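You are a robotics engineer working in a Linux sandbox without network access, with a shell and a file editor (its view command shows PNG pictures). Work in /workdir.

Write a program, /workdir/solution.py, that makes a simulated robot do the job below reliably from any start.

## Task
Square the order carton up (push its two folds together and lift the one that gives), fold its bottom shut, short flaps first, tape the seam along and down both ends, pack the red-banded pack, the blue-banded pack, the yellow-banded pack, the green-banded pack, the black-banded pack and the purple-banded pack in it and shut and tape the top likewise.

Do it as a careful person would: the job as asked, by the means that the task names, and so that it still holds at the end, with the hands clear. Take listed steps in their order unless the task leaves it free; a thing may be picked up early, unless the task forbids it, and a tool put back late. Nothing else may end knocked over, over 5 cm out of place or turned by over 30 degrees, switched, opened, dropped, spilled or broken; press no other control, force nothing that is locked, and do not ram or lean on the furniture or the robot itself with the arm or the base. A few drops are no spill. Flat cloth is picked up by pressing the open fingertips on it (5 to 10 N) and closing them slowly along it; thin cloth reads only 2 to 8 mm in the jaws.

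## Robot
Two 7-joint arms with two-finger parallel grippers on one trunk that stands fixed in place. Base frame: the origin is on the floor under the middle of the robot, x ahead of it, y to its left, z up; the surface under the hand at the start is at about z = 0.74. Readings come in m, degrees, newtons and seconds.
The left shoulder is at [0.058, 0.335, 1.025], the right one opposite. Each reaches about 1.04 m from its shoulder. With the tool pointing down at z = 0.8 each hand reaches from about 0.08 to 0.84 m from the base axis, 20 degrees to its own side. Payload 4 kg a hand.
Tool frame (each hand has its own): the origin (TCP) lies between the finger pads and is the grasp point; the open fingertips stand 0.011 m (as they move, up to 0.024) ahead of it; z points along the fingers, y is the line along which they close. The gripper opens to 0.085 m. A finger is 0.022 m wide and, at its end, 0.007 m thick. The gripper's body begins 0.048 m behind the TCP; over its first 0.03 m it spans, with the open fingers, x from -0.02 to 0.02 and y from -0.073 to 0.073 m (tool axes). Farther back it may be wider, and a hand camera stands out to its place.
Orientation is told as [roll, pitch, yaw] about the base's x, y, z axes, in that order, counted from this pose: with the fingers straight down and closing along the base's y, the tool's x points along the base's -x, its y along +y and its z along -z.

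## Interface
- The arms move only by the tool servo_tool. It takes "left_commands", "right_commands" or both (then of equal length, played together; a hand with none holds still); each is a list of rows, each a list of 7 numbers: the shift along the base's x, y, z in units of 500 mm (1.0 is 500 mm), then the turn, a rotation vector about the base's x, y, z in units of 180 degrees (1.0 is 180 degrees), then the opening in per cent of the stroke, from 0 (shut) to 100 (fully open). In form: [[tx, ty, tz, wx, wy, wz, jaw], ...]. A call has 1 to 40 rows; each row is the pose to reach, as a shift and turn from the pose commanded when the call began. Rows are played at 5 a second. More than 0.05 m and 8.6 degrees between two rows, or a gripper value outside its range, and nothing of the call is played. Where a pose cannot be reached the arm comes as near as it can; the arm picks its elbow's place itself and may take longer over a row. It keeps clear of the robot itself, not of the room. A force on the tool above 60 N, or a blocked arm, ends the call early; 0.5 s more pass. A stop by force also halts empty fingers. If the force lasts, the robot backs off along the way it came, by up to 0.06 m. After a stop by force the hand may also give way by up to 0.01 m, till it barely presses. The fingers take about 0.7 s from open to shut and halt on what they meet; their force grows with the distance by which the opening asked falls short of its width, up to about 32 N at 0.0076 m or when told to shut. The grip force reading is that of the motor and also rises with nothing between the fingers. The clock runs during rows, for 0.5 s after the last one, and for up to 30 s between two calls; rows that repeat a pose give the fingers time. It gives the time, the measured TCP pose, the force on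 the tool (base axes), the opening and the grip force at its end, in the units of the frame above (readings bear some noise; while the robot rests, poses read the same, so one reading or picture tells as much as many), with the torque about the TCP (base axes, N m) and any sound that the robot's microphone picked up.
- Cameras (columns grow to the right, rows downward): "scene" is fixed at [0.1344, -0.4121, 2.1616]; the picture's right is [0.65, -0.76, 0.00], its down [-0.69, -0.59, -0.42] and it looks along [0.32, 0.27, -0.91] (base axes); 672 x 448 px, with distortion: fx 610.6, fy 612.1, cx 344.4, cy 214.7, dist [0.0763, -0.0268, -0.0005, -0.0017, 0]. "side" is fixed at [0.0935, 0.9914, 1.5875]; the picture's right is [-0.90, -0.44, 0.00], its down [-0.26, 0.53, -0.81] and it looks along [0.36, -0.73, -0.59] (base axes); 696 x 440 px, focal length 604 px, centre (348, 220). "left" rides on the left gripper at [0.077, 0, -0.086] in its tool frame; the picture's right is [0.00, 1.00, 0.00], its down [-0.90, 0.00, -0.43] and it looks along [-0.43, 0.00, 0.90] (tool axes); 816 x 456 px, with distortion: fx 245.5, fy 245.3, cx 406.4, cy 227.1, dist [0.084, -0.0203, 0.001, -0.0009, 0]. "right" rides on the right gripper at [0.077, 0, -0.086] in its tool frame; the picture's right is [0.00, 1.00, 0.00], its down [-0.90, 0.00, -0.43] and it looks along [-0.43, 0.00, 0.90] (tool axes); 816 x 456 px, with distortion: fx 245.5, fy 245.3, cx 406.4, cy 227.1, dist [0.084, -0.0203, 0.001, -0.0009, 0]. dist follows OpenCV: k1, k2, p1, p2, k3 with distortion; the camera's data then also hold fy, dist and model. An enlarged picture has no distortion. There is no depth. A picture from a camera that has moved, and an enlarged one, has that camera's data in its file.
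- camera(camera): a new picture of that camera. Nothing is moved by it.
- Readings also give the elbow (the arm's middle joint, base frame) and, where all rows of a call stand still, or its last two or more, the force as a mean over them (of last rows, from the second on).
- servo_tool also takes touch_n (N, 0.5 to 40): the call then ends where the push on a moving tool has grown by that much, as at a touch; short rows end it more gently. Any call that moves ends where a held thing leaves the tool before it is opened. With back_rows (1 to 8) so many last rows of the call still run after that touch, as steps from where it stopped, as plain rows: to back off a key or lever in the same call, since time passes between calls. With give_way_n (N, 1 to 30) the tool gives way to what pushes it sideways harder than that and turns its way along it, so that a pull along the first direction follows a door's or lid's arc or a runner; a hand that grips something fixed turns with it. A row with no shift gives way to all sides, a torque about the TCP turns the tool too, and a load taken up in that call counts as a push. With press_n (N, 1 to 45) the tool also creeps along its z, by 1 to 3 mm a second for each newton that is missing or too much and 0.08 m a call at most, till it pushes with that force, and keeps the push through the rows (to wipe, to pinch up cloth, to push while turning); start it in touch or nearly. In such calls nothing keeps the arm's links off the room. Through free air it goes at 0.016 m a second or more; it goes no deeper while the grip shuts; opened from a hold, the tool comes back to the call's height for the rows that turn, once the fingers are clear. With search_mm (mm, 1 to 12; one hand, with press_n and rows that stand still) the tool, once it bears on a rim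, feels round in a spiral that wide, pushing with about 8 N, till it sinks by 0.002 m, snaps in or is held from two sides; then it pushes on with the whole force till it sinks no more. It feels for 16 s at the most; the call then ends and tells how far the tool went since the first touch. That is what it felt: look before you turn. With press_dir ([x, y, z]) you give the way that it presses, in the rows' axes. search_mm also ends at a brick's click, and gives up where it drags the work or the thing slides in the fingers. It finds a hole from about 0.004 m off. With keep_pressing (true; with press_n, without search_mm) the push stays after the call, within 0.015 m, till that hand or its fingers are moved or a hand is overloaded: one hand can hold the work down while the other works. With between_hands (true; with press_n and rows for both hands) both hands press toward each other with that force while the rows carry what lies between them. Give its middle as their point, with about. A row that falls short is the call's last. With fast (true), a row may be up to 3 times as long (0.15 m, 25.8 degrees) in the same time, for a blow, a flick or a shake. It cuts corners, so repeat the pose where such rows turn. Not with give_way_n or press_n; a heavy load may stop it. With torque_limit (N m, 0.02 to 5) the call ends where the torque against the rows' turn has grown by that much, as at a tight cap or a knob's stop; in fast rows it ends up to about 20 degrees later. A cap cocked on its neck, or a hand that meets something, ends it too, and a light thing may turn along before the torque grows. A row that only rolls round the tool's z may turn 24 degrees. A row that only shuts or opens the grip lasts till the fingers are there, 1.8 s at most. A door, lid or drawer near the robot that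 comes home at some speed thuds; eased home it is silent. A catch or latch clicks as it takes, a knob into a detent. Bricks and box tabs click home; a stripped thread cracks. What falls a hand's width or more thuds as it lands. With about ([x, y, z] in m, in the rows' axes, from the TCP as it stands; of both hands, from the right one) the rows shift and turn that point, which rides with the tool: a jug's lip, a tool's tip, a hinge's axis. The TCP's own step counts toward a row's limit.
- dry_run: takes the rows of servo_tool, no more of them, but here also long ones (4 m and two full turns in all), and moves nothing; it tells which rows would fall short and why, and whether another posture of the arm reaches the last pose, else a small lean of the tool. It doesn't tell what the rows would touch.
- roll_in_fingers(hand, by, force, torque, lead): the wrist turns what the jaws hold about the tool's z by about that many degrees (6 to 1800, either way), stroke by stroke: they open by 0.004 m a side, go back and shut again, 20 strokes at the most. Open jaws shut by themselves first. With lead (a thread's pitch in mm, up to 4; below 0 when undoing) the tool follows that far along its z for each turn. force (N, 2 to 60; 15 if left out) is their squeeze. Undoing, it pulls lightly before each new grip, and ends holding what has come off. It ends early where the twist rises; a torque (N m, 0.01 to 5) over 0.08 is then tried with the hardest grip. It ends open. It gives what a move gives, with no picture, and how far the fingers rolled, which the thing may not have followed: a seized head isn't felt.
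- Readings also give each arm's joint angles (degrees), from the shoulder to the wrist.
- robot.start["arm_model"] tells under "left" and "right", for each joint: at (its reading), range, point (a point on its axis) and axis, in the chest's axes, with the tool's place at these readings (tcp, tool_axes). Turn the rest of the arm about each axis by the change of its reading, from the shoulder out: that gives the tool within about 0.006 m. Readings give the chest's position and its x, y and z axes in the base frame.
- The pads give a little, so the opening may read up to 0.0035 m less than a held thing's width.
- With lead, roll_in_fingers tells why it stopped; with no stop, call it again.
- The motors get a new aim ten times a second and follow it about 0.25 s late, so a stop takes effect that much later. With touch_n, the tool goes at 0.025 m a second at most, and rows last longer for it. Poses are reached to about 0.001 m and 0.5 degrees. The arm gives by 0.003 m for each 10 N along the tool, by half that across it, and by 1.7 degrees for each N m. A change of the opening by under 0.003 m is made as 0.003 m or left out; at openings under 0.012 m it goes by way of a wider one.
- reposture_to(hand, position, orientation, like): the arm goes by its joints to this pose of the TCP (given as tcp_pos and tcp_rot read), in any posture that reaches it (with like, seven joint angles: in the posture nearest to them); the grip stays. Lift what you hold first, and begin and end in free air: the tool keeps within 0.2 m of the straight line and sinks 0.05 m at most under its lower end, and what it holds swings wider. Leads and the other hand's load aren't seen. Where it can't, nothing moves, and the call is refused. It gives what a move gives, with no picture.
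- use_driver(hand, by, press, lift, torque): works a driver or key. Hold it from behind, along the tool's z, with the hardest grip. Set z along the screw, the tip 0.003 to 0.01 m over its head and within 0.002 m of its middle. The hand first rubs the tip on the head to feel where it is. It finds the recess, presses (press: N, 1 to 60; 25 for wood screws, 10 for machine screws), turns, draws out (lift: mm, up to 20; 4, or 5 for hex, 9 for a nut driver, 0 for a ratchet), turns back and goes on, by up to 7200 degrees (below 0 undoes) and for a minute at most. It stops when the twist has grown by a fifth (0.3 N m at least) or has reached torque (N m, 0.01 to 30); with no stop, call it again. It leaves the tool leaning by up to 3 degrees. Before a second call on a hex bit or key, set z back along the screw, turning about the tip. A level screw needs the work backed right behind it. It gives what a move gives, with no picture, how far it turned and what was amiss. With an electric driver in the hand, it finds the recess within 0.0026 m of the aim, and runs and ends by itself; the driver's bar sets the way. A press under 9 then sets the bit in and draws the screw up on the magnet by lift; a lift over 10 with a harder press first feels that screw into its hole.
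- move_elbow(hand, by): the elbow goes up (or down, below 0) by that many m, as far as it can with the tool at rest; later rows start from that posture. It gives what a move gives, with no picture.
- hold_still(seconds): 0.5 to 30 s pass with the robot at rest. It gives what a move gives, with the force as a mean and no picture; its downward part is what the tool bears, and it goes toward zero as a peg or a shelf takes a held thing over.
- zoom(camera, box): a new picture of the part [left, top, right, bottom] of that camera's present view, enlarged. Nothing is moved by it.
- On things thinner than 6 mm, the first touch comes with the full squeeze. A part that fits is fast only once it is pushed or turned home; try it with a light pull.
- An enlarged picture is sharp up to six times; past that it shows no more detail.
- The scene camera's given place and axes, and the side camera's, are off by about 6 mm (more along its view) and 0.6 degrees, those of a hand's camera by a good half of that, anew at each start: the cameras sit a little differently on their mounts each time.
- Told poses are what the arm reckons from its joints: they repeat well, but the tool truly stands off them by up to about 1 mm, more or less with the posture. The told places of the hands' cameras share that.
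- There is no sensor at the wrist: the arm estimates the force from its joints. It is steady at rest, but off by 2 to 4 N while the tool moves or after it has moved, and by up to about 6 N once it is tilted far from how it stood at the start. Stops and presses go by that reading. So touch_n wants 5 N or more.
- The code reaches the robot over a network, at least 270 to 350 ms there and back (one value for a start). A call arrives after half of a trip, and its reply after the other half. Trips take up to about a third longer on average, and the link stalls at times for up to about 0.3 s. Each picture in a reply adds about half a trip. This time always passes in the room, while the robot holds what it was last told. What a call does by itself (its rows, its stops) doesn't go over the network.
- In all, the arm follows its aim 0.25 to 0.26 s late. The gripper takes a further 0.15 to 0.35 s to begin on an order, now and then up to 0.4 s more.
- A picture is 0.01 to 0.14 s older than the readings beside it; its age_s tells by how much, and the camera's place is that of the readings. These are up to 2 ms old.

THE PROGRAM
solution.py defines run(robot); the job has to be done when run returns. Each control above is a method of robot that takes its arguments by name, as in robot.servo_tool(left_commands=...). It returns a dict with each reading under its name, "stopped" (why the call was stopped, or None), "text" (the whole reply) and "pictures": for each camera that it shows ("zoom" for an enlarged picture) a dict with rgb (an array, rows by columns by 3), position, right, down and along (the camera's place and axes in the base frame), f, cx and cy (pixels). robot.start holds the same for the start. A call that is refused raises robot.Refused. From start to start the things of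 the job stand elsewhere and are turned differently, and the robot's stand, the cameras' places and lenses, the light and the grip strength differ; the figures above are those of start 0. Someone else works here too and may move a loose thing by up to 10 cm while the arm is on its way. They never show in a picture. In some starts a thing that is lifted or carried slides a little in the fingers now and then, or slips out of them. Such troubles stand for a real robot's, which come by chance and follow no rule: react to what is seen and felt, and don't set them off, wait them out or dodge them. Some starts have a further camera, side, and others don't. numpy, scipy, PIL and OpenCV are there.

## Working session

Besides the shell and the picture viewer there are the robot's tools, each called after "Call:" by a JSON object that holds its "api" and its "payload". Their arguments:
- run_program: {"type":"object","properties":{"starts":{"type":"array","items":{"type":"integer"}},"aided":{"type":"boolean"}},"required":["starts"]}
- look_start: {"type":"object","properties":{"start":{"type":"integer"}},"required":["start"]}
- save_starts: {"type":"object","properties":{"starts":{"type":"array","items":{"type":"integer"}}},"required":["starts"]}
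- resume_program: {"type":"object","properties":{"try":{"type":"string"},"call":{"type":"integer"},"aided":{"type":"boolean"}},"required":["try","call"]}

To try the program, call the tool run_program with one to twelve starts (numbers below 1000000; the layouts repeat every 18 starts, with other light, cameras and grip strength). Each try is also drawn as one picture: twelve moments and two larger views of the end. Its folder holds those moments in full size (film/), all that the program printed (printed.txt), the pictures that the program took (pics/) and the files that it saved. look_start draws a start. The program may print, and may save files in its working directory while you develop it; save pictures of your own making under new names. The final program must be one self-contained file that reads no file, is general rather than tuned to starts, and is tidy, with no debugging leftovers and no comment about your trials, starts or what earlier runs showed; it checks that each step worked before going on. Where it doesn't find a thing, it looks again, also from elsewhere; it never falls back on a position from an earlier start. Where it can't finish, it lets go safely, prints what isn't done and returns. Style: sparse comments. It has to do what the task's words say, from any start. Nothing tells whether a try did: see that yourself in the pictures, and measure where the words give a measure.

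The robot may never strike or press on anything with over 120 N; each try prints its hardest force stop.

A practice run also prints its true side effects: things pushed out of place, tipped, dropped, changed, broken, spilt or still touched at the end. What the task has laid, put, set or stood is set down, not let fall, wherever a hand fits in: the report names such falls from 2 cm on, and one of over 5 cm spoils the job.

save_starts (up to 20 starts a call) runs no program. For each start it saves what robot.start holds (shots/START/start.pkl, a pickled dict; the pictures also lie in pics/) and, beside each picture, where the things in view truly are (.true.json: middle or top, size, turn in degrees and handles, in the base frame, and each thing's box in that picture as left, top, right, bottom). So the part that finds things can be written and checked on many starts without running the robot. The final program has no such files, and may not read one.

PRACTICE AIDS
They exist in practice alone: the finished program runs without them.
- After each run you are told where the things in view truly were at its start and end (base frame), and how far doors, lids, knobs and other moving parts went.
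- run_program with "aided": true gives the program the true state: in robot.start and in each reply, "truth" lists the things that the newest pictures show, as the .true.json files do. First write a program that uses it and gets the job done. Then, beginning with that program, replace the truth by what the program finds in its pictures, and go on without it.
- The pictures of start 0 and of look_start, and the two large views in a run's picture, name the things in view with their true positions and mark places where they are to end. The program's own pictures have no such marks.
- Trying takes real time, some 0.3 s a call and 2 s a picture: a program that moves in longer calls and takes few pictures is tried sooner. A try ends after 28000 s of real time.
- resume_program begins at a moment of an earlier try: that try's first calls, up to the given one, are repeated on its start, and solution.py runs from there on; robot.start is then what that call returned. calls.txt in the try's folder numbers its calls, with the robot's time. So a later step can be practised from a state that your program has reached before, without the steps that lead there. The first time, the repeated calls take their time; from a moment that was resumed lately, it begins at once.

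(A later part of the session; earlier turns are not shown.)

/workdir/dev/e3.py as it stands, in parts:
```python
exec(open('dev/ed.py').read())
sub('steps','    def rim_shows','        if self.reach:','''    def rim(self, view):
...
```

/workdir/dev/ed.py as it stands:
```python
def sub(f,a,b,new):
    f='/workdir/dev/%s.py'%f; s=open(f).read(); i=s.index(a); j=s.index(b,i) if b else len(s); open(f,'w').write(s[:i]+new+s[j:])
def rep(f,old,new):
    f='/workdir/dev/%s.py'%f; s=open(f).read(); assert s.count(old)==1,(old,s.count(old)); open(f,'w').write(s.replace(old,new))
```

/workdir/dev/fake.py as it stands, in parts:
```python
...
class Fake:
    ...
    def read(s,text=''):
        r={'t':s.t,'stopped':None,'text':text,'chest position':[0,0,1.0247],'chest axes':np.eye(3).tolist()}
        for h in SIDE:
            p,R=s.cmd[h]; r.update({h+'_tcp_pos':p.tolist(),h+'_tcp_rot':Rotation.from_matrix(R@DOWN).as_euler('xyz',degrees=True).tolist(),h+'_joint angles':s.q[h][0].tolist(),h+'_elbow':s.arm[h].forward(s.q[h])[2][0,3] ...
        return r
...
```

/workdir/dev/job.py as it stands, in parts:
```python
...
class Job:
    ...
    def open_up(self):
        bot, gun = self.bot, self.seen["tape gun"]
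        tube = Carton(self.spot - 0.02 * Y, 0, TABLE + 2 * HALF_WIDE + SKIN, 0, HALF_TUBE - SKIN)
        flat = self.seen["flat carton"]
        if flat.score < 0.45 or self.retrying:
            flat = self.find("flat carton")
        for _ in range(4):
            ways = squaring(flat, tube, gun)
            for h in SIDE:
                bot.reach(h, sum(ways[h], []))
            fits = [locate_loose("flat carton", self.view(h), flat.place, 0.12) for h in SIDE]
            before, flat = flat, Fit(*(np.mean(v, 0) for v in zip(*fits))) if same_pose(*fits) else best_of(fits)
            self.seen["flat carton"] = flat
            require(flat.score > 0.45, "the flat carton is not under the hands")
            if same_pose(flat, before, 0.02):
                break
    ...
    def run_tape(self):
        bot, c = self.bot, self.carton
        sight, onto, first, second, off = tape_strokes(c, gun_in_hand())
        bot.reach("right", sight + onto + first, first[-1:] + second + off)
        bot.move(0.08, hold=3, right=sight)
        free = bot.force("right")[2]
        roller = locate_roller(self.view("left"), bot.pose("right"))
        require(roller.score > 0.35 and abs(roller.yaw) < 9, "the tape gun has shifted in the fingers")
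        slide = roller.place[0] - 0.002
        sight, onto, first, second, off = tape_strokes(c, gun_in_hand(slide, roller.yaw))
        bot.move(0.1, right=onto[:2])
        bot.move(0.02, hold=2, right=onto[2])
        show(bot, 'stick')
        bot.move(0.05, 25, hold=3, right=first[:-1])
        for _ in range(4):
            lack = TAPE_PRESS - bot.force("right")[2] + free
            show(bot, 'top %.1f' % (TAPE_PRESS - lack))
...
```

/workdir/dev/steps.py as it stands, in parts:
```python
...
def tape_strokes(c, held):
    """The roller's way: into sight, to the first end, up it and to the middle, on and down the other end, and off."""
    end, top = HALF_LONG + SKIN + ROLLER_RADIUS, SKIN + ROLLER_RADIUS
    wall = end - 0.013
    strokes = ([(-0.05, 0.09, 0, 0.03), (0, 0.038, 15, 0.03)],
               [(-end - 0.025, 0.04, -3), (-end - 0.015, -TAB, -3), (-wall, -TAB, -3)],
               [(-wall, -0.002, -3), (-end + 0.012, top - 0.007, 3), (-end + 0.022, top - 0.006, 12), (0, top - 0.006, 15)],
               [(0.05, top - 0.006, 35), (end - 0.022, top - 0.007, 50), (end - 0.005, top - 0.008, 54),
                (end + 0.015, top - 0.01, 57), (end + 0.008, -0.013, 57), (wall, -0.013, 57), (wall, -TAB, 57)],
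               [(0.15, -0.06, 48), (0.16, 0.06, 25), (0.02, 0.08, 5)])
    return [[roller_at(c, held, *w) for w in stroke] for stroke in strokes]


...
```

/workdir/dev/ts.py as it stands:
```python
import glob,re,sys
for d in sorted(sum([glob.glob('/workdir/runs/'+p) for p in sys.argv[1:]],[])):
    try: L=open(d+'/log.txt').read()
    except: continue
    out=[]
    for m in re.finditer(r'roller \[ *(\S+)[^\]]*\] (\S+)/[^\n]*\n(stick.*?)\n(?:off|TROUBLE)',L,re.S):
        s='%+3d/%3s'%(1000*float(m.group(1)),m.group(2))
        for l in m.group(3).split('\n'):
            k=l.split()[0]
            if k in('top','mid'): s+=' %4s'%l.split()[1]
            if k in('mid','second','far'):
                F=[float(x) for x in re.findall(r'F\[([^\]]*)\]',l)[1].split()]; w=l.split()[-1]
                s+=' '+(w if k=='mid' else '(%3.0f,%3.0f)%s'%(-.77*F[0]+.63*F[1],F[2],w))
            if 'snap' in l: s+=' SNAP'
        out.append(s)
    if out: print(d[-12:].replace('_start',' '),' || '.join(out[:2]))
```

```bash
cd /workdir && sed -n 255,553p dev/core.py
```

```text
            for h in SIDE:
                rows[h] += between(last[h], goal[h], int(np.ceil(count * haste)))
            last = goal
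        rows = {h: r + r[-1:] * hold for h, r in rows.items()}
        hands, stops = list(paths), 0
        while rows["left"]:
            done = self.play({h: rows[h][:40] for h in hands}, touch)
            rows = {h: r[done:] for h, r in rows.items()}
            stopped = self.now["stopped"]
            self.check_loads()
            if stopped and "as much as was asked" in stopped:
                return True
            if stopped:
                stops += 1
                if "left the tool" not in stopped or stops > 6:
                    raise Trouble(stopped.split(";")[0])
                hands = list(SIDE)
                count = max(steps_between(self.aim[h], rows[h][0], speed / 5, turn / 5) for h in SIDE)
                rows = {h: between(self.aim[h], r[0], count) + r[1:] for h, r in rows.items()}
        return False

    def play(self, rows, touch):
        """One call; returns how many rows were played."""
        commands = {"touch_n": touch} if touch else {}
        for h, poses in rows.items():
            p0, R0, _ = self.aim[h]
            commands[h + "_commands"] = [np.r_[(p - p0) / 0.5, rotvec(R @ R0.T) / np.pi, jaw].tolist()
                                         for p, R, jaw in poses]
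        self.now = self.robot.servo_tool(**commands)
        text, stopped = self.now["text"], self.now["stopped"]
        done = len(poses)
        if stopped:
            words = stopped.split()
            done = int(words[3].strip(":,")) - 1 if words[:3] == ["stopped", "in", "row"] else done - 1
        for h, poses in rows.items():
            self.aim[h] = poses[min(done, len(poses) - 1)]
        if stopped or "hand out of reach" in text:
            self.aim = {h: (*self.pose(h), self.aim[h][2]) for h in SIDE}
        if not stopped and "hand out of reach" in text:
            raise Trouble("a pose is out of reach")
        return done

    def check_loads(self):
        for h in SIDE:
            if self.load[h] and (h + " hand): the held thing left" in (self.now["stopped"] or "") or self.width(h) < 0.012):
                self.now = self.robot.hold_still(seconds=1)
                if self.width(h) < 0.012 or self.now[h + "_gripper_force"] < 3:
                    self.load[h] = []
                    raise Trouble("the %s hand lost its load" % h)

    def shift(self, speed=0.2, hold=0, **by):
        self.move(speed, hold=hold, **{h: shifted(self.aim[h], d) for h, d in by.items()})

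    def grip(self, hand, jaw):
        self.move(hold=2, **{hand: (*self.aim[hand][:2], jaw)})

    def room(self, hand, q, travelling=True):
        """Least clearance of the arm in mm; on free ways the things on the table count too."""
        middles, radii = self.arm[hand].balls(q, self.load[hand])
        elbow = 0.25 * np.minimum(SIDE[hand] * middles[:, 3:4, 1] - self.elbow_out[hand], middles[:, 3:4, 2] - TABLE - 0.3) + radii
        gaps = [middles[..., 1] - self.wall, np.minimum(norm(middles[..., :2] - MAST) - 0.06, elbow)]
        if travelling:
            other = OTHER[hand]
            theirs, their_radii = self.arm[other].balls(self.joints(other), self.load[other])
            gaps.append((norm(middles[:, :, None] - theirs[0]) - their_radii).min(2) - 0.01)
            gaps.append(middles[..., 2] - TABLE - 0.06)
            gaps += [thing.distance(middles) for thing in self.things]
        return 1000 * (np.array(gaps) - radii).min(2)

    def margin(self, hand, q, allowance):
        room = self.room(hand, q, False) if allowance is None else self.room(hand, q) + allowance
        return np.minimum(self.arm[hand].slack(q), room.min(0))

    def foresee(self, hand, q, path, allowance=None):
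        """Worst margin (degrees or mm) along a path for each posture, and the postures at its end."""
        arm, margins = self.arm[hand], []
        for pose in filled(path):
            after, miss = arm.solve(q, pose)
            margins += [self.margin(hand, after, allowance), 40 - abs(after - q).max(1), 50 - 2e4 * miss, arm.bend(after)]
            q = after
        return np.min(margins, 0), q

    def swung(self, hand, plans, goals, allowance):
        """The plans, carried on by the joints straight to each of these postures."""
        more = []
        for plan in plans:
            ways = np.linspace(plan.q + 0 * goals, goals, 21).reshape(-1, 7)
            tcp = self.arm[hand].forward(ways)[0].reshape(21, -1, 3)
            stray = norm(tcp - np.linspace(tcp[0], tcp[-1], 21)).max(0)
            sink = np.minimum(tcp[0, :, 2], tcp[-1, :, 2]) - tcp[..., 2].min(0)
            room = self.margin(hand, ways, allowance).reshape(21, -1).min(0)
            margins = np.min([room, 1000 * (0.19 - stray), 1000 * (0.05 - sink)], 0)
            more += [Plan(q, min(m, plan.margin), plan.cost + 2 + 0.01 * norm(q - plan.q), plan.acts + [(self.swing, q)])
                     for q, m in zip(goals, margins) if m > 0]
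        return thinned(more)

    def elbowed(self, hand, plans, pose, allowance, doubt=0.015):
        """The plans, and each followed by raising or lowering the elbow, if its side of the top is beyond doubt."""
        arm, more = self.arm[hand], list(plans)
        for step in (8, -8) if plans else ():
            q = np.array([p.q for p in plans])
            margins = np.array([p.margin for p in plans])
            shoulder, elbow, wrist = arm.forward(q)[2][:, 1::2].transpose(1, 0, 2)
            across = unit(np.cross(wrist - shoulder, Z))
            aside = ((elbow - shoulder) * across).sum(1)
            for k in range(1, 11):
                place = shoulder + Rotation.from_rotvec(unit(wrist - shoulder) * np.radians(step * k)).apply(elbow - shoulder)
                q = arm.solve(arm.solve(q, pose, place)[0], pose, rounds=1)[0]
                sure = np.minimum(abs(aside), ((place - shoulder) * across).sum(1) * np.sign(aside)) > doubt
                margins = np.where(sure, np.min([margins, self.margin(hand, q, allowance), arm.bend(q)], 0), -1)
                more += [Plan(q[i], margins[i], p.cost + 1 + 0.1 * k, p.acts + [(self.elbow_to, place[i, 2])])
                         for i, p in enumerate(plans) if margins[i] > 0]
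        return thinned(more)

    def followed(self, hand, plans, path, allowance=None, acts=(), cost=0):
        """The plans that can go on along a path."""
        if not plans:
            return []
        margins, ends = self.foresee(hand, np.array([p.q for p in plans]), path, allowance)
        return [Plan(q, min(m, p.margin), p.cost + cost, p.acts + list(acts))
                for p, m, q in zip(plans, margins, ends) if m > 0]

    def travelled(self, hand, plans, start, goal, effort, allowance=None):
        """The plans, carried on through free air; more effort brings in the elbow and longer ways."""
        ways = free_ways(start, goal, SIDE[hand])[:1 if effort < 2 else 2 if allowance is None else None]
        doubt = 0.04 if allowance is None else 0.015
        if effort >= 2:
            plans = self.elbowed(hand, plans, start, allowance, doubt)
        plans = thinned([p for i, way in enumerate(ways)
                         for p in self.followed(hand, plans, [start] + way, allowance, [(self.glide, way)], 0.3 * i)])
        return self.elbowed(hand, plans, goal, allowance, doubt) if effort else plans

    def onward(self, hand, plans, paths, effort):
        """The plans from which all the paths can be run, with the margin that is left for that."""
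        plans = self.followed(hand, plans, paths[0], acts=[None])
        for before, path in zip(paths, paths[1:]):
            plans = self.followed(hand, self.travelled(hand, plans, before[-1], path[0], effort + 1), path)
        return [p._replace(acts=p.acts[:p.acts.index(None)]) for p in plans]

    def plans(self, hand, paths, goals, effort, allowance):
        """Ways to the first path; efforts 3 to 5 swing by the joints at the goal, at the start or all the way."""
        plans, start = self.present(hand), self.aim[hand]
        if effort >= 4:
            plans = self.swung(hand, plans, self.arm[hand].postures(start) if effort == 4 else goals, allowance)
        if effort < 5:
            plans = self.travelled(hand, plans, start, paths[0][0], effort, allowance)
        if effort == 3:
            plans = self.swung(hand, sorted(plans, key=merit)[-3:], goals, allowance)
        return self.onward(hand, plans, paths, effort)

    def present(self, hand):
        return [Plan(self.joints(hand)[0], 99, 0, [])]

    def reach(self, hand, *paths, detour=True):
        """Goes through free air to the first path's start, in a posture that suits all the paths."""
        paths = [p if isinstance(p, list) else [p] for p in paths]
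        goals = self.arm[hand].postures(paths[0][0])
        efforts, failed = (0, 1, 2, 3, 4) if self.load[hand] else (0, 1, 2, 5, 3, 4), []
        for _ in range(9):
            ends = np.minimum(self.room(hand, self.joints(hand)), self.room(hand, goals).max(1, keepdims=True))
            allowance, found = np.maximum(0, 16 - ends), []
            for effort in efforts:
                if effort not in failed and not any(p.margin > 9 and awkwardness(p.q) < 3 for p, _ in found):
                    found += [(p, effort) for p in self.plans(hand, paths, goals, effort, allowance)]
            if detour and not self.load[hand] and not any(p.margin > 5 and awkwardness(p.q) < 5 for p, _ in found):
                self.park(hand)
                detour, failed = False, []
                continue
            if not found:
                break
            best, effort = max(found, key=lambda f: merit(f[0]))
            before = self.joints(hand)
            if not self.carry_out(hand, best.acts, allowance):
                if abs(self.joints(hand) - before).max() < 2:
                    failed.append(effort)
                continue
            if best.acts[-1][0] != self.glide:
                self.move(**{hand: paths[0][0]})
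            if any(p.margin > min(7, best.margin / 2) for p in self.onward(hand, self.present(hand), paths, effort)):
                return
        raise Trouble("the %s arm finds no clear way" % hand)

    def comfort(self, hand, *paths):
        """The margin with which the paths can be run from the best posture."""
        plans = [Plan(q, 99, 0, []) for q in self.arm[hand].postures(paths[0][0])]
        return max([min(p.margin, 25) for p in self.onward(hand, plans, paths, 1)], default=0)

    def clearance(self, path):
        """Millimetres between the hand and the things on the table."""
        middles = np.array([p + HAND_BALLS[:, :3] @ R.T for p, R, _ in path])
        return 1000 * min([(thing.distance(middles) - HAND_BALLS[:, 3]).min() for thing in self.things], default=1)

    def easiest(self, hand, options):
        """The first of these paths that the arm runs with ease, or else the least cramped."""
        margins = []
        for path in options:
            clearance = self.clearance(path)
            margins.append(min(clearance, self.comfort(hand, path)) if clearance > 0 else clearance)
            if margins[-1] > 15:
                break
        require(max(margins) > 0, "the %s hand has no room" % hand)
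        return options[np.argmax(margins)]

    def park(self, hand):
        place = V(0.42, max(0.34 * SIDE[hand], self.wall + 0.22), 1.06)
        if norm(self.aim[hand][0] - place) > 0.005:
            self.reach(hand, (place, pointing(-Z, X), 100), detour=False)

    def rise(self, hand, height):
        p, R, jaw = self.aim[hand]
        jaw = jaw if self.load[hand] else max(jaw, 40)
        self.grip(hand, jaw)
        if self.now[hand + "_elbow"][1] < self.wall + 0.05:
            self.elbow_to(hand, self.now[hand + "_elbow"][2] + 0.05)
        self.move(0.1, **{hand: self.arm[hand].drawn_in((V(*p[:2], max(p[2] + 0.02, height)), R, jaw), 0.72)})

    def part(self):
        """Draws the higher hand aside where the arms have come too close to go on."""
        (left, left_radii), (right, right_radii) = (self.arm[h].balls(self.joints(h), []) for h in SIDE)
        lines = left[0][:, None] - right[0]
        gaps = norm(lines) - left_radii[:, None] - right_radii
        if gaps.min() < 0.03:
            hand = max(SIDE, key=lambda h: self.aim[h][0][2])
            self.shift(0.1, **{hand: 0.06 * SIDE[hand] * unit(lines.reshape(-1, 3)[gaps.argmin()] * V(1, 1, 0))})

    def pick(self, hand, grasp, widths, load):
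        """Goes down to a grasp with open jaws, which then have to shut to within the widths."""
        self.move(0.1, **{hand: shifted(grasp, 0.045 * unit(self.aim[hand][0] - grasp[0]))})
        require(not self.move(0.025, touch=15, **{hand: grasp}), "something is in the %s hand's way" % hand)
        self.grip(hand, 0)
        if not widths[0] < self.width(hand) < widths[1]:
            show(self, 'missed')
            self.grip(hand, grasp[2])
            raise Trouble("the %s hand missed its grasp" % hand)
        self.load[hand] = load

    def lay_back(self, hand):
        *way, rest, away = self.way_back[hand]
        self.reach(hand, way + [rest])
        self.move(0.1, **{hand: way + [shifted(rest, 0.025 * Z)]})
        self.set_down(hand, rest, away)

    def set_down(self, hand, rest, away):
        self.move(0.025, touch=15, **{hand: rest})
        self.load[hand] = []
        self.grip(hand, away[2])
        self.move(0.15, **{hand: away})

    def ease(self, hand, path):
        """Moves the elbow, with the hand at rest, if the path needs it."""
        path = [self.aim[hand]] + path
        plans = self.followed(hand, self.elbowed(hand, self.present(hand), path[0], None), path)
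        for act, what in max(plans or self.present(hand), key=merit).acts:
            act(hand, what)
            self.move(**{hand: path[0]})

    def carry_out(self, hand, acts, allowance):
        """Stops short, and says so, where the arm stands too differently from the plan."""
        with suppress(self.robot.Refused):
            for act, what in acts:
                if act != self.glide:
                    act(hand, what)
                elif not self.glide(hand, what, allowance):
                    return False
            return True
        return False

    def glide(self, hand, way, allowance):
        """Goes bit by bit where a slightly different posture would not get through."""
        while way:
            postures = self.joints(hand) + np.outer((0, 10, -10), np.arange(7) == 2)
            margins = self.foresee(hand, postures, [self.aim[hand]] + way, allowance)[0]
            if margins[0] <= 0:
                return False
            count = len(way) if margins.min() > -10 or len(filled([self.aim[hand]] + way)) < 10 else 2
            self.move(**{hand: way[:count]})
            way = way[count:]
        return True

    def elbow_to(self, hand, height):
        """A long way down begins with a short step, which keeps the elbow on its side."""
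        if height < self.now[hand + "_elbow"][2] - 0.03:
            self.settle(hand, self.robot.move_elbow(hand=hand, by=-0.015))
        by = height - self.now[hand + "_elbow"][2]
        self.settle(hand, self.robot.move_elbow(hand=hand, by=float(by + np.copysign(0.004, by))))

    def swing(self, hand, q):
        p, R = self.arm[hand].forward(q[None])[:2]
        angles = Rotation.from_matrix(R[0] @ DOWN).as_euler("xyz", degrees=True)
        self.settle(hand, self.robot.reposture_to(hand=hand, position=p[0].tolist(),
                                                  orientation=angles.tolist(), like=q.tolist()))

    def settle(self, hand, reply):
        self.now = reply
        for h in SIDE if reply["stopped"] else [hand]:
            self.aim[h] = (*self.pose(h), self.aim[h][2])
        self.check_loads()
        if reply["stopped"]:
            raise Trouble(reply["stopped"].split(";")[0])
```

```bash
cd /workdir && for r in 240 221 238 235; do echo == $r; ./lg 081_start$r | grep -E "^(stick|top|mid|second|wall|far)|ROLLER|snap|roller|gun \[" | cut -c1-150 | sed 's/| l \[.*\] w[0-9]* | r/r/' | head -34; done; cat dev/dbg.py | sed -n 1,143p | cut -c1-200 | head -80
```

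```text
== 240
far #84 r [552 3 989] F[-1.8 -2.7 11.2] w69
 ROLLER along -402 height -272 lean 79.8 carton dt 3 dn 10 tilt 0 90
 see #95 l:gun [ 0.494 -0.333] -2/0.0 (82) err [-0.3 -0.4] 0.4
 see #97 c:gun [ 0.493 -0.334] -2/0.0 (77) err [-0.7 -0.7] -0.2
 see #107 l:gun [ 0.504 -0.332] -1/0.0 (81) err [-0.7 0.6] 0.8
 see #118 c:gun [ 0.5 -0.333] -1/0.0 (68) err [-5.2 -0.5] 1.1
 gun [ 30. -1. -30.] 92
 see #125 roller [0.004 0. ] -2/0.0 (89)
stick #127 r [ 708 -57 1094] F[ 4.7 -2.6 -4.6] w22
 ROLLER along -125 height -66 lean -0.8 carton dt -0 dn -0 tilt 90 90
top 3.5 #129 r [ 660 -18 1174] F[ 3.4 -2.2 -0.9] w22
top 3.4 #130 r [ 662 -19 1170] F[ 3.3 -3.9 -1. ] w22
top 7.3 #131 r [ 662 -19 1170] F[ 2.6 -3.8 2.9] w22
mid 10.5 #133 r [ 573 58 1169] F[ 1. -0.1 6.1] w28
 ROLLER along -42 height 14 lean 26.6 carton dt 0 dn -1 tilt 80 90
 #140 servo heard: snap
second #140 r [ 381 220 1071] F[-0.3 0.7 -5.3] w22
 ROLLER along 128 height -33 lean 55.1 carton dt -0 dn -3 tilt 83 90
wall #144 r [ 394 208 1071] F[-2.9 3.3 -5.4] w24
 ROLLER along 122 height -45 lean 50.6 carton dt -2 dn -3 tilt 84 90
far #146 r [ 394 209 1020] F[-2.4 2.7 -3.4] w24
 ROLLER along 122 height -96 lean 50.6 carton dt -2 dn -3 tilt 84 90
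 see #178 l:gun [ 0.509 -0.334] -1/0.0 (81) err [-0.4 0.2] 0.7
 see #188 c:gun [ 0.504 -0.335] -1/0.0 (68) err [-5.1 -0.5] 0.9
 gun [ 29. -0. -30.] 92
 see #195 roller [0.003 0. ] -2/0.0 (87)
stick #197 r [ 707 -61 1094] F[ 4. -3.4 -4.6] w22
 ROLLER along -128 height -66 lean -0.4 carton dt 2 dn -0 tilt 90 90
top 4.1 #199 r [ 660 -22 1173] F[ 2.6 -2.9 0.2] w22
top 3.6 #200 r [ 662 -23 1170] F[ 3.5 -2.8 -0.3] w22
top 7.1 #201 r [ 662 -23 1170] F[ 2.8 -2.6 3.2] w22
mid 9.0 #203 r [ 573 52 1169] F[ 1.5 -1.2 5.1] w28
 ROLLER along -44 height 14 lean 26.6 carton dt 2 dn -1 tilt 81 90
 #210 servo heard: snap
== 221
far #84 r [554 -4 988] F[-5.5 -1.5 11.8] w69
 ROLLER along -435 height -272 lean 79.8 carton dt 0 dn 4 tilt 0 90
 see #97 l:gun [ 0.615 -0.243] -1/0.0 (66) err [-5.2 -0.6] 0.6
 see #108 c:gun [ 0.61 -0.243] -1/0.0 (62) err [-10.1 -0.6] 0.9
 gun [ 26. 1. -25.] 92
 see #115 roller [0.023 0. ] -3/0.0 (81)
stick #117 r [ 706 -71 1113] F[ 1.4 -2.9 -4.5] w22
 ROLLER along -128 height -54 lean 0.1 carton dt -1 dn -2 tilt 89 90
top -1.1 #119 r [ 654 -24 1189] F[-3.2 0. -4.1] w22
top 0.4 #120 r [ 654 -26 1183] F[-3.4 0.7 -2.6] w22
top 6.4 #121 r [ 655 -26 1182] F[-4.2 2.3 3.4] w22
mid 9.3 #123 r [ 568 47 1182] F[-2.3 0.2 6.3] w22
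 ROLLER along -1 height 14 lean 15.7 carton dt -2 dn -2 tilt 89 90
second #130 r [ 368 217 1083] F[-3.4 0.6 -2.6] w22
 ROLLER along 136 height -22 lean 56.3 carton dt -2 dn -1 tilt 89 90
wall #134 r [ 381 205 1083] F[-7.3 3.4 -3. ] w22
 ROLLER along 123 height -26 lean 54.7 carton dt -3 dn 0 tilt 90 90
far #136 r [ 381 205 1033] F[-7.7 3.3 -2.2] w22
 ROLLER along 125 height -77 lean 54.1 carton dt -3 dn 0 tilt 90 90
 #140 servo heard: snap
far #336 r [551 -17 899] F[-2.5 0.6 11.3] w69
 ROLLER along -412 height -183 lean 79.8 carton dt -0 dn 5 tilt 0 90
 see #347 l:gun [ 0.62 -0.244] -1/0.0 (66) err [-4.5 -0.8] -0.2
 see #358 c:gun [ 0.616 -0.244] -1/0.0 (61) err [-8.8 -1.3] -0.2
 gun [ 28. -0. -28.] 92
 see #365 roller [0.018 0. ] -3/0.0 (85)
stick #367 r [ 714 -60 1020] F[ 2.7 -2.3 -4.2] w22
 ROLLER along -127 height -55 lean 0.1 carton dt -2 dn -1 tilt 89 90
top -0.3 #369 r [ 656 -24 1094] F[-2.9 0.3 -3.7] w22
top 2.6 #370 r [ 657 -24 1090] F[-3.1 0.5 -0.8] w22
top 8.1 #371 r [ 657 -24 1090] F[-3.3 0.3 4.7] w22
mid 7.5 #373 r [ 561 34 1089] F[-2.9 -0.3 4.1] w22
 ROLLER along -3 height 13 lean 16.0 carton dt -2 dn -1 tilt 90 90
second #381 r [337 170 993] F[-4.5 -0.2 -2.7] w22
== 238
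far #82 r [553 -5 988] F[-2.6 1.4 10.9] w69
 ROLLER along -360 height -272 lean 79.8 carton dt -2 dn 5 tilt 0 90
 see #96 l:gun [ 0.532 -0.223] -4/0.0 (82) err [-4.2 1.8] 0.2
 see #107 c:gun [ 0.528 -0.223] -4/0.0 (68) err [-7.6 1.6] 0.4
 gun [ 29. 1. -28.] 93
 see #114 roller [0.01 0. ] -2/0.0 (90)
stick #116 r [ 703 -79 1101] F[ 6.4 -3.9 -5.3] w22
 ROLLER along -129 height -63 lean 0.1 carton dt -1 dn 1 tilt 90 90
top 3.4 #118 r [ 654 -35 1178] F[ 2.3 3.1 -0.7] w22
top 7.9 #119 r [ 654 -35 1178] F[1.6 2.9 3.8] w22
mid 11.0 #121 r [ 571 40 1177] F[2.4 1.8 6.9] w22
 ROLLER along -6 height 13 lean 16.0 carton dt -2 dn 1 tilt 91 90
second #128 r [ 378 215 1080] F[ 1.2 3.3 -5.8] w22
 ROLLER along 133 height -22 lean 56.9 carton dt -2 dn 2 tilt 89 90
wall #132 r [ 389 205 1080] F[-4.2 7.1 -3.9] w22
 ROLLER along 126 height -28 lean 54.4 carton dt -4 dn 2 tilt 89 90
far #134 r [ 389 204 1029] F[-1.5 7.1 -2.6] w22
 ROLLER along 124 height -77 lean 54.9 carton dt -4 dn 2 tilt 89 90
 #138 servo heard: snap
far #331 r [553 -15 899] F[ 1.3 5.2 10.1] w68
 ROLLER along -328 height -183 lean 79.8 carton dt -1 dn 7 tilt 0 90
 see #342 l:gun [ 0.536 -0.221] -5/0.0 (82) err [-4.1 2.2] 0.3
 see #351 c:gun [ 0.532 -0.221] -5/0.0 (68) err [-8.2 2.1] 0.4
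 gun [ 31. 1. -26.] 90
 see #360 roller [0.011 0. ] -0/0.0 (93)
stick #362 r [ 714 -61 1012] F[ 7.4 -0.2 -6.6] w22
 ROLLER along -127 height -60 lean -0.0 carton dt -3 dn 1 tilt 90 90
top 3.4 #364 r [ 657 -25 1089] F[ 2. 3.2 -1.8] w22
top 8.1 #365 r [ 658 -25 1089] F[0.9 3.1 2.9] w22
mid 9.4 #367 r [ 562 35 1087] F[2.7 1.6 4.2] w22
 ROLLER along -3 height 13 lean 16.1 carton dt -3 dn 1 tilt 90 90
second #375 r [340 172 992] F[ 0.5 3.2 -4.2] w22
 ROLLER along 136 height -20 lean 56.9 carton dt -3 dn 1 tilt 90 90
wall #379 r [354 164 993] F[-2.7 7.6 -4.9] w22
== 235
far #87 r [512 38 988] F[ 0.6 -3.1 14.9] w68
 ROLLER along -399 height -272 lean 79.8 carton dt 1 dn 7 tilt 0 90
 see #96 l:gun [ 0.392 -0.348] 2/0.0 (74) err [-4.7 0.3] -0.2
 see #98 c:gun [ 0.393 -0.348] 2/0.0 (72) err [-4.3 0.1] -0.3
 see #108 l:gun [ 0.506 -0.348] 2/0.0 (73) err [-4.5 0.3] -0.2
 see #118 c:gun [ 0.501 -0.348] 2/0.0 (67) err [-9.1 -0.3] 0.1
 gun [ 28. -1. -29.] 94
 see #130 roller [0.012 0. ] -4/0.0 (91)
stick #132 r [ 666 -30 1103] F[ 7. -4.4 -1.3] w22
 ROLLER along -128 height -59 lean -0.0 carton dt -1 dn 1 tilt 90 90
top -3.5 #134 r [ 616 14 1179] F[ 2. -1.2 -3.4] w22
top 4.4 #135 r [ 615 15 1178] F[ 0.4 -0.5 4.5] w22
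top 9.0 #136 r [ 615 14 1178] F[-0.5 -0.6 9.1] w22
mid 9.6 #138 r [ 532 87 1177] F[ 3.4 -2. 9.7] w22
 ROLLER along -6 height 13 lean 16.3 carton dt -1 dn 1 tilt 90 90
second #143 r [ 336 257 1086] F[-0.4 -2.6 0.3] w22
 ROLLER along 131 height -13 lean 57.6 carton dt -1 dn 1 tilt 90 90
wall #147 r [ 346 247 1087] F[-5.8 4.2 -0.5] w22
 ROLLER along 126 height -19 lean 54.9 carton dt -5 dn 2 tilt 90 90
far #149 r [ 347 247 1036] F[-3.2 2.9 -0.2] w22
 ROLLER along 124 height -68 lean 55.7 carton dt -5 dn 2 tilt 90 90
 #153 servo heard: snap
far #343 r [522 29 899] F[ 1.9 1.3 14.3] w68
 ROLLER along -391 height -183 lean 79.8 carton dt -0 dn 5 tilt 0 90
 see #352 l:gun [ 0.506 -0.347] 2/0.0 (78) err [-4. -0.1] -0.1
 see #364 c:gun [ 0.501 -0.348] 2/0.0 (67) err [-9.3 -0.8] 0.0
 gun [ 30. -1. -26.] 90
 see #375 roller [0.012 0. ] -0/0.0 (95)
stick #377 r [ 686 -2 1013] F[ 9.3 -4.3 -1. ] w22
 ROLLER along -128 height -61 lean 0.4 carton dt -1 dn 1 tilt 91 90
top 2.6 #379 r [ 626 28 1089] F[ 3.3 -1. 1.6] w22
top 7.8 #380 r [ 626 29 1089] F[ 1.3 -1.9 6.8] w22
mid 10.5 #382 r [ 525 79 1088] F[ 2. -2.2 9.5] w22
 ROLLER along -3 height 13 lean 16.1 carton dt -1 dn 1 tilt 90 90


# ---- dev only
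import json, sys
from PIL import Image
np.set_printoptions(precision=4, suppress=True, linewidth=200)
AM={'left': {'at': [-17.77, 29.33, -52.24, 82.73, 23.1, 79.15, 144.84], 'range': [[-175.0, 175.0], [-126.0, 126.0], [-175.0, 175.0], [2.0, 145.0], [-175.0, 175.0], [-117.0, 117.0], [-175.0, 175.0]], '
class Wrap:
    def __init__(s, robot):
        s.r=robot; s.truth={}; s.Refused=robot.Refused; s.n=0; s.log=[]; s.qq=None
        st=dict(robot.start); s.take(st)
        if 'left_tcp_pos' not in st: st.update(s.hold_still(seconds=0.5))
        s.resumed=st['t']>0.1
        if 'arm_model' not in st or s.resumed: st['arm_model']=AM
        s.start=st
    def take(s,r):
        for t in r.get('truth',[]) or []:
            k=t['name']; o=s.truth.get(k); s.truth[k]=t
            if o and ('pack' in k or 'gun' in k or k=='order carton') and norm(V(*o['centre'])-t['centre'])>0.012 and (t['centre'][2]<0.9 or k=='order carton'): log('    moved #%d'%(s.n+1),k[:8],t['ce
        for p in (r.get('pictures') or {}).values(): s.pic=p
        return r
    def __getattr__(s,k):
        def f(**a):
            try: r=s.take(getattr(s.r,k)(**a)); s.n+=1
            except s.Refused as e: log('  refused',k,str(e)[:150]); raise
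            if 'left_tcp_pos' in r:
                ex=[l[:130] for l in r['text'].split('\n') if not l.startswith(('t:','left_','right_','chest','truth','stops so','hardest','heard: rip')) and 'joints allow' not in l and l.strip()]
                if ex and k!='hold_still': log('  #%d %s'%(s.n,k[:5]),*[e.split('; the comm')[0] for e in ex])
                if k=='move_elbow': log('  elbow',a['hand'],round(a['by'],3),np.round(r[a['hand']+'_joint angles']).astype(int))
                if k=='reposture_to': log('  swing',a['hand'],np.round(r[a['hand']+'_joint angles']).astype(int),'off',int(abs(V(*a['like'])-r[a['hand']+'_joint angles']).max()))
                s.qq={h:r[h+'_joint angles'] for h in SIDE}
            s.log.append(s.qq); json.dump(s.log,open('joints.json','w'))
            return r
        return f
    def where(s):
        import traceback; f=traceback.extract_stack()[-3]; return '%s:%d'%(f.name,f.lineno)
def setup(robot):
    w=Wrap(robot)
    if 'left' not in w.start.get('pictures',{}) or 'right' not in w.start['pictures']: w.start['pictures']={h:{'rgb':np.full((2,2,3),200)} for h in SIDE}
    j=Job(w); b=j.bot
    if w.resumed:
        b.aim={h:(*b.pose(h),min(100,b.width(h)/0.00085) if b.now[h+'_gripper_force']<8 else 0) for h in SIDE}
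    return j
LOG=[]
def log(*a):
    LOG.append(' '.join(map(str,a))); open('log.txt','a').write(LOG[-1]+'\n')
def show(b,tag,hands=SIDE,view=None):
    if isinstance(tag,Exception):
        import traceback; log('TROUBLE',str(tag)[:200],' '.join('%s:%d'%(f.name,f.lineno) for f in traceback.extract_tb(tag.__traceback__)[1:5])); tag='at'; pic(b,'scene','t%03d'%(b.robot.n+1))
    if view: J.view(view)
    log(tag,'#%d'%b.robot.n,*[f"| {h[0]} {np.round(b.pose(h)[0]*1000).astype(int)} F{b.force(h)} w{b.width(h)*1000:.0f}" for h in hands])
def savepic(p,name):
    Image.fromarray(p['rgb']).save(name+'.png')
    json.dump({a:(b.tolist() if hasattr(b,'tolist') else b) for a,b in p.items() if a!='rgb'},open(name+'.json','w'))
def pic(b,cam,name): savepic(b.robot.camera(camera=cam)['pictures'][cam],name)
def zoom_at(b,cam,P,half,name):
    c=b.robot.camera(camera=cam)['pictures'][cam]; d=P-c['position']; z=d@c['along']; u=V(c['cx']+c['f']*(d@c['right'])/z,c['cy']+c['f']*(d@c['down'])/z); r=c['f']*half/z
    H,W=c['rgb'].shape[:2]
    savepic(b.robot.zoom(camera=cam,box=[int(v) for v in (max(0,u[0]-r*1.5),max(0,u[1]-r),min(W,u[0]+r*1.5),min(H,u[1]+r))])['pictures']['zoom'],name)
def state(b,tag='',new=True):
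    if new: return
    T=b.robot.truth; c=T.get('order carton',{})
    log('  C',tag,'#%d'%b.robot.n,T.get('order carton inside',{}).get('top'),c.get('yaw'),c.get('tilt'),' '.join(''.join(w[0] for w in k.split()[2:])+'=%.0f'%v['now'] for k,v in sorted(T.items()) if '
def why(b,hand,path):
    A=b.arm[hand]; q=A.postures(path[0]); out=[]
    ms=[b.foresee(hand,q,path[:k])[0].max() for k in range(1,len(path)+1)]; bad=[k for k,m in enumerate(ms) if m<3]; out.append('bad %d/%d'%(bad[0],len(ms)) if bad else 'path %d'%ms[-1])
    if bad: return out[0]
    for way in free_ways(b.aim[hand],path[0],SIDE[hand])[:2]:
        q=b.joints(hand); w={}
        for i,pose in enumerate(filled([b.aim[hand]]+way)):
            q2,miss=A.solve(q,pose)
            for k,v in zip(['slack','jump','miss','wall','mast','other','table']+list('ABCDEFGHIJK'),[A.slack(q2)[0],40-abs(q2-q).max(),50-2e4*miss[0],*b.room(hand,q2)[:,0]]):
                if v<w.get(k,(10,))[0]: w[k]=(int(v),i)+((q2[0].round().astype(int).tolist(),) if k=='slack' else ())
            q=q2
        out.append('| %s of %d then %d'%(w,i,b.foresee(hand,q,path)[0][0]))
    return ' '.join(out)
_reach=Bot.reach
def reach(b,hand,path,*a,**k):
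    try: return _reach(b,hand,path,*a,**k)
    except Trouble as e:
```

```bash
cd /workdir
python3 - <<'E'
exec(open('dev/ed.py').read())
rep('steps',"[(-wall, -0.002, -3), (-end + 0.012, top - 0.007, 3), (-end + 0.022, top - 0.006, 12), (0, top - 0.006, 15)],",
"[(-wall, -0.002, -3), (-end + 0.008, top - 0.002, 0), (-end + 0.02, top - 0.001, 8),\n                (-end + 0.024, top - 0.006, 12), (0, top - 0.006, 15)],")
rep('job',"slide = roller.place[0] - 0.002","slide = 0.6 * roller.place[0] + 0.003 * (1 + self.retrying % 3)")
E
./mk2 - 0 6; python3 dev/ts.py '07[4-6]*' 2>/dev/null | tail -30; sed -n 80,143p dev/dbg.py | cut -c1-220
```

```text
074 212  +9/ -3  1.5  9.6 w22 ( -0,  6)w28 (  1,  7)w38 SNAP ||  -8/-11  1.8 SNAP  5.4 w22 ( -2, -6)w22 (  2, -3)w22
074 213 +11/ -0  2.5  7.0 w22 (  2, -4)w22 (  7, -4)w22 SNAP ||  +9/  0  7.8  8.3 w22 (  2, -4)w22 (  7, -4)w22 SNAP
074 227  +3/ -1  7.5  8.5 w22 (  1, -8)w22 (  6, -7)w22 SNAP ||  +3/ -2  7.7  8.8 w22 (  1, -8)w22
074 229  +8/  0  6.0  8.4 w22 ( -1, -3)w22 (  5,  1)w22 SNAP ||  +5/ -0  6.9  6.7 w22 ( -3,  2)w22 (  6,  2)w22 SNAP
076 214 +10/ -0  7.7  9.1 w22 (  2, -4)w22 (  6, -4)w22 SNAP || +11/ -0  6.5  9.1 w22 (  4, -5)w22 (  8, -4)w22 SNAP
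076 215 +13/ -0 -0.1  7.0 w22 (  2, -3)w22 (  5, -3)w22 SNAP || +13/  0 -0.4  7.2 w22 (  1, -4)w22 (  6, -2)w22 SNAP
076 216  +7/ -3  7.3  9.0 w22 ( -1, -4)w22 (  4, -2)w22 SNAP || +10/ -7  5.9  9.8 w22
076 217 +11/ -1  2.4  7.7 w22 (  1, -3)w22 (  7, -2)w22 SNAP ||  +9/ -1  3.9  9.1 w22 (  2, -4)w22 (  8, -4)w22 SNAP
076 219  +3/  0  5.5  7.2 w22 ( -1, -1)w22 (  6, -1)w22 SNAP ||  +4/  0  3.5 11.9 w22 ( -1, -2)w22 (  8, -1)w22 SNAP
076 220 +11/ -0  0.7  5.4 w22 ( -1, -5)w22 (  2, -3)w22 SNAP || +10/ -1  3.2  8.6 w22 ( -1, -4)w22 (  4, -2)w22 SNAP
076 221 +19/ -4 -0.8 SNAP  0.5 w22 (  4, -2)w22 (  6, -2)w22 SNAP || +19/ -5  3.3  7.8 w22 (  4, -1)w22 (  7, -2)w22 SNAP
076 223 +11/ -2  2.6  8.3 w22 (  2, -4)w22 (  6, -1)w22 SNAP ||  +8/ -2  6.1  9.5 w22 (  3, -1)w22 (  8, -0)w23 SNAP
076 224  +7/ -2  7.0  9.6 w22 (  1, -5)w22 (  4, -5)w22 SNAP || +12/ -6  7.3  8.2 w22 ( -1, -4)w22 (  4, -4)w22 SNAP
076 225  +7/  0  6.1  9.9 w22 ( -2, -2)w22 (  3, -1)w22 SNAP ||  +7/  0  6.3  9.3 w22 ( -2, -2)w22 (  4, -1)w22 SNAP
076 228 +13/ -0 -0.1  7.2 w22 (  1, -3)w22 (  4, -4)w22 SNAP || +12/ -2  3.0  9.3 w22 ( -2, -1)w22 (  3, -1)w22 SNAP
076 230  +8/ -1  6.4  7.7 w22 (  2, -4)w22 (  6, -4)w22 SNAP || +11/ -2  5.8  9.7 w22 (  2, -5)w22 (  7, -3)w22 SNAP
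    except Trouble as e:
        if str(e).endswith('no clear way'): raise Trouble('%s at %s: %s'%(e,b.robot.where(),why(b,hand,path if isinstance(path,list) else [path]))) from None
        raise
Bot.reach=reach
import pickle,base64
_view=Job.view
def view(j,hand):
    v=_view(j,hand); w=j.bot.robot; b=j.bot
    Image.fromarray(w.pic['rgb']).save('v%03d.png'%w.n)
    pickle.dump(dict(pic={k:x for k,x in w.pic.items() if k!='rgb'},hand=hand,fix=j.fix[hand],gain=j.gain[hand],jaw=b.width(hand)/0.00085,truth=w.truth,pose=b.pose(hand),carton=j.carton and vars(j.carton),by=sys._getfram
    if hand=='left' and b.load['right'] and 'red tape gun' in w.truth:
        p,R=b.pose('right'); g=w.truth['red tape gun']; log('   gun',(1000*R.T@(V(*g['handles'][0])-p)).round(),g['tilt'])
    if b.load[hand]:
        p,R=b.pose(hand)
        for k,t in w.truth.items():
            if 'pack' in k and norm(V(*t['centre'])-p)<0.06: log('   held #%d'%w.n,k[:5],(1000*R.T@(V(*t['centre'])-p)).round(),t['tilt'])
    return v
_locate=locate
def locate(view,outline,near,spread,*a,**k):
    f=_locate(view,outline,near,spread,*a,**k); T=W.truth if W else {}; fr=sys._getframe(1); who=fr.f_code.co_name; t=None
    try:
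        if who in('locate_loose','confirm'): nm=fr.f_locals['name']; who=who[0]+':'+nm.split()['pack' not in nm and 'flat' not in nm]
        else: nm=''
        if 'gun' in nm: g=T['red tape gun']; t=V(*g['handles'][0]),g['yaw'],360
        if 'pack' in nm: g=T[nm.replace(' ','-banded ')]; t=V(*g['centre']),g['yaw']-90,360
        if 'flat' in nm: g=T['order carton']; t=V(*g['centre'])+rot(Z,g['yaw'])@X*0.09,g['yaw']+90,180
        if who in('locate','hold_shut'): g=T['order carton']; t=(V(*g['centre'])+T['order carton back wall']['centre'])/2,g['yaw']+90,180
    except KeyError: pass
    if not any(x.name in('survey',) for x in __import__('traceback').extract_stack()):
        log('   see #%d'%W.n,who.replace('locate_',''),f.place[:2].round(3),'%.0f/%.1f (%d)'%(f.yaw,f.skew,100*f.score),*(('err',(1000*(f.place-t[0])[:2]).round(1),'%.1f'%wrap(f.yaw-t[1],t[2])) if t else ()))
        if who in('hold_shut',) and T: state(W.bot,new=False)
    return f
W=None; STATE=None; STOP=99
def dump(j,i):
    d={k:(vars(v) if isinstance(v,Carton) else tuple(v) if isinstance(v,Fit) else {a:tuple(x) if isinstance(x,Fit) else x for a,x in v.items()} if isinstance(v,dict) else v) for k,v in vars(j).items() if k not in('bot','
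    open('state%d.txt'%i,'w').write(base64.b64encode(pickle.dumps((i,j.bot.robot.n,j.bot.wall,j.bot.robot.start['arm_model'],d),2)).decode())
def restore(j):
    i,j.bot.robot.n,j.bot.wall,am,d=pickle.loads(base64.b64decode(STATE))
    st=j.bot.now; j.bot.arm={h:Arm(am[h],V(*st['chest position']),np.array(st['chest axes'])) for h in SIDE}
    for k,v in d.items():
        if k=='carton' and v: c=Carton((0,0),0,0); vars(c).update(v); v=c
        elif k=='leaflet': v=Leaflet(*v)
        elif k=='seen': v={a:Fit(*x) for a,x in v.items()}
        elif isinstance(v,tuple) and len(v)==4: v=Fit(*v)
        setattr(j,k,v)
    j.bot.things=[t for t in (j.leaflet,j.carton) if t]
    if 9<i<15: j.find_carton()
    return i
def exp(j,first):
    marks=[]
    try:
        for i,(name,step) in list(enumerate(j.steps()))[first:STOP]:
            if i: dump(j,i)
            marks.append('%d@%d'%(i,j.bot.robot.n)); log('== %d %s #%d t%.0f'%(i,name,j.bot.robot.n,j.bot.now['t']))
            if not j.attempt(step): log('GAVE UP'); _print('GAVE UP',name); return
            if i==0: log('   wall %.3f'%j.bot.wall,'spot',j.spot[:2],'scores',*[int(100*f.score) for f in (j.leaflet,*j.seen.values())])
        dump(j,i+1); log('END')
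    finally: _print(marks[-1],'troubles',sum(l.startswith('TROUBLE') for l in LOG))
_print=print
def run(robot):
    global W,J,print
    print=lambda *a:None
    Job.view=view; J=j=setup(robot); W=j.bot.robot; W.bot=j.bot
    exp(j,restore(j) if STATE else 0)
```

```bash
cd /workdir && python3 - <<'E'
exec(open('dev/ed.py').read())
rep('job',"""        for _ in range(4):
            lack =""","""        for _ in range(5):
            lack =""")
E
./mk2 - 0 6
```

```text
(no output)
```

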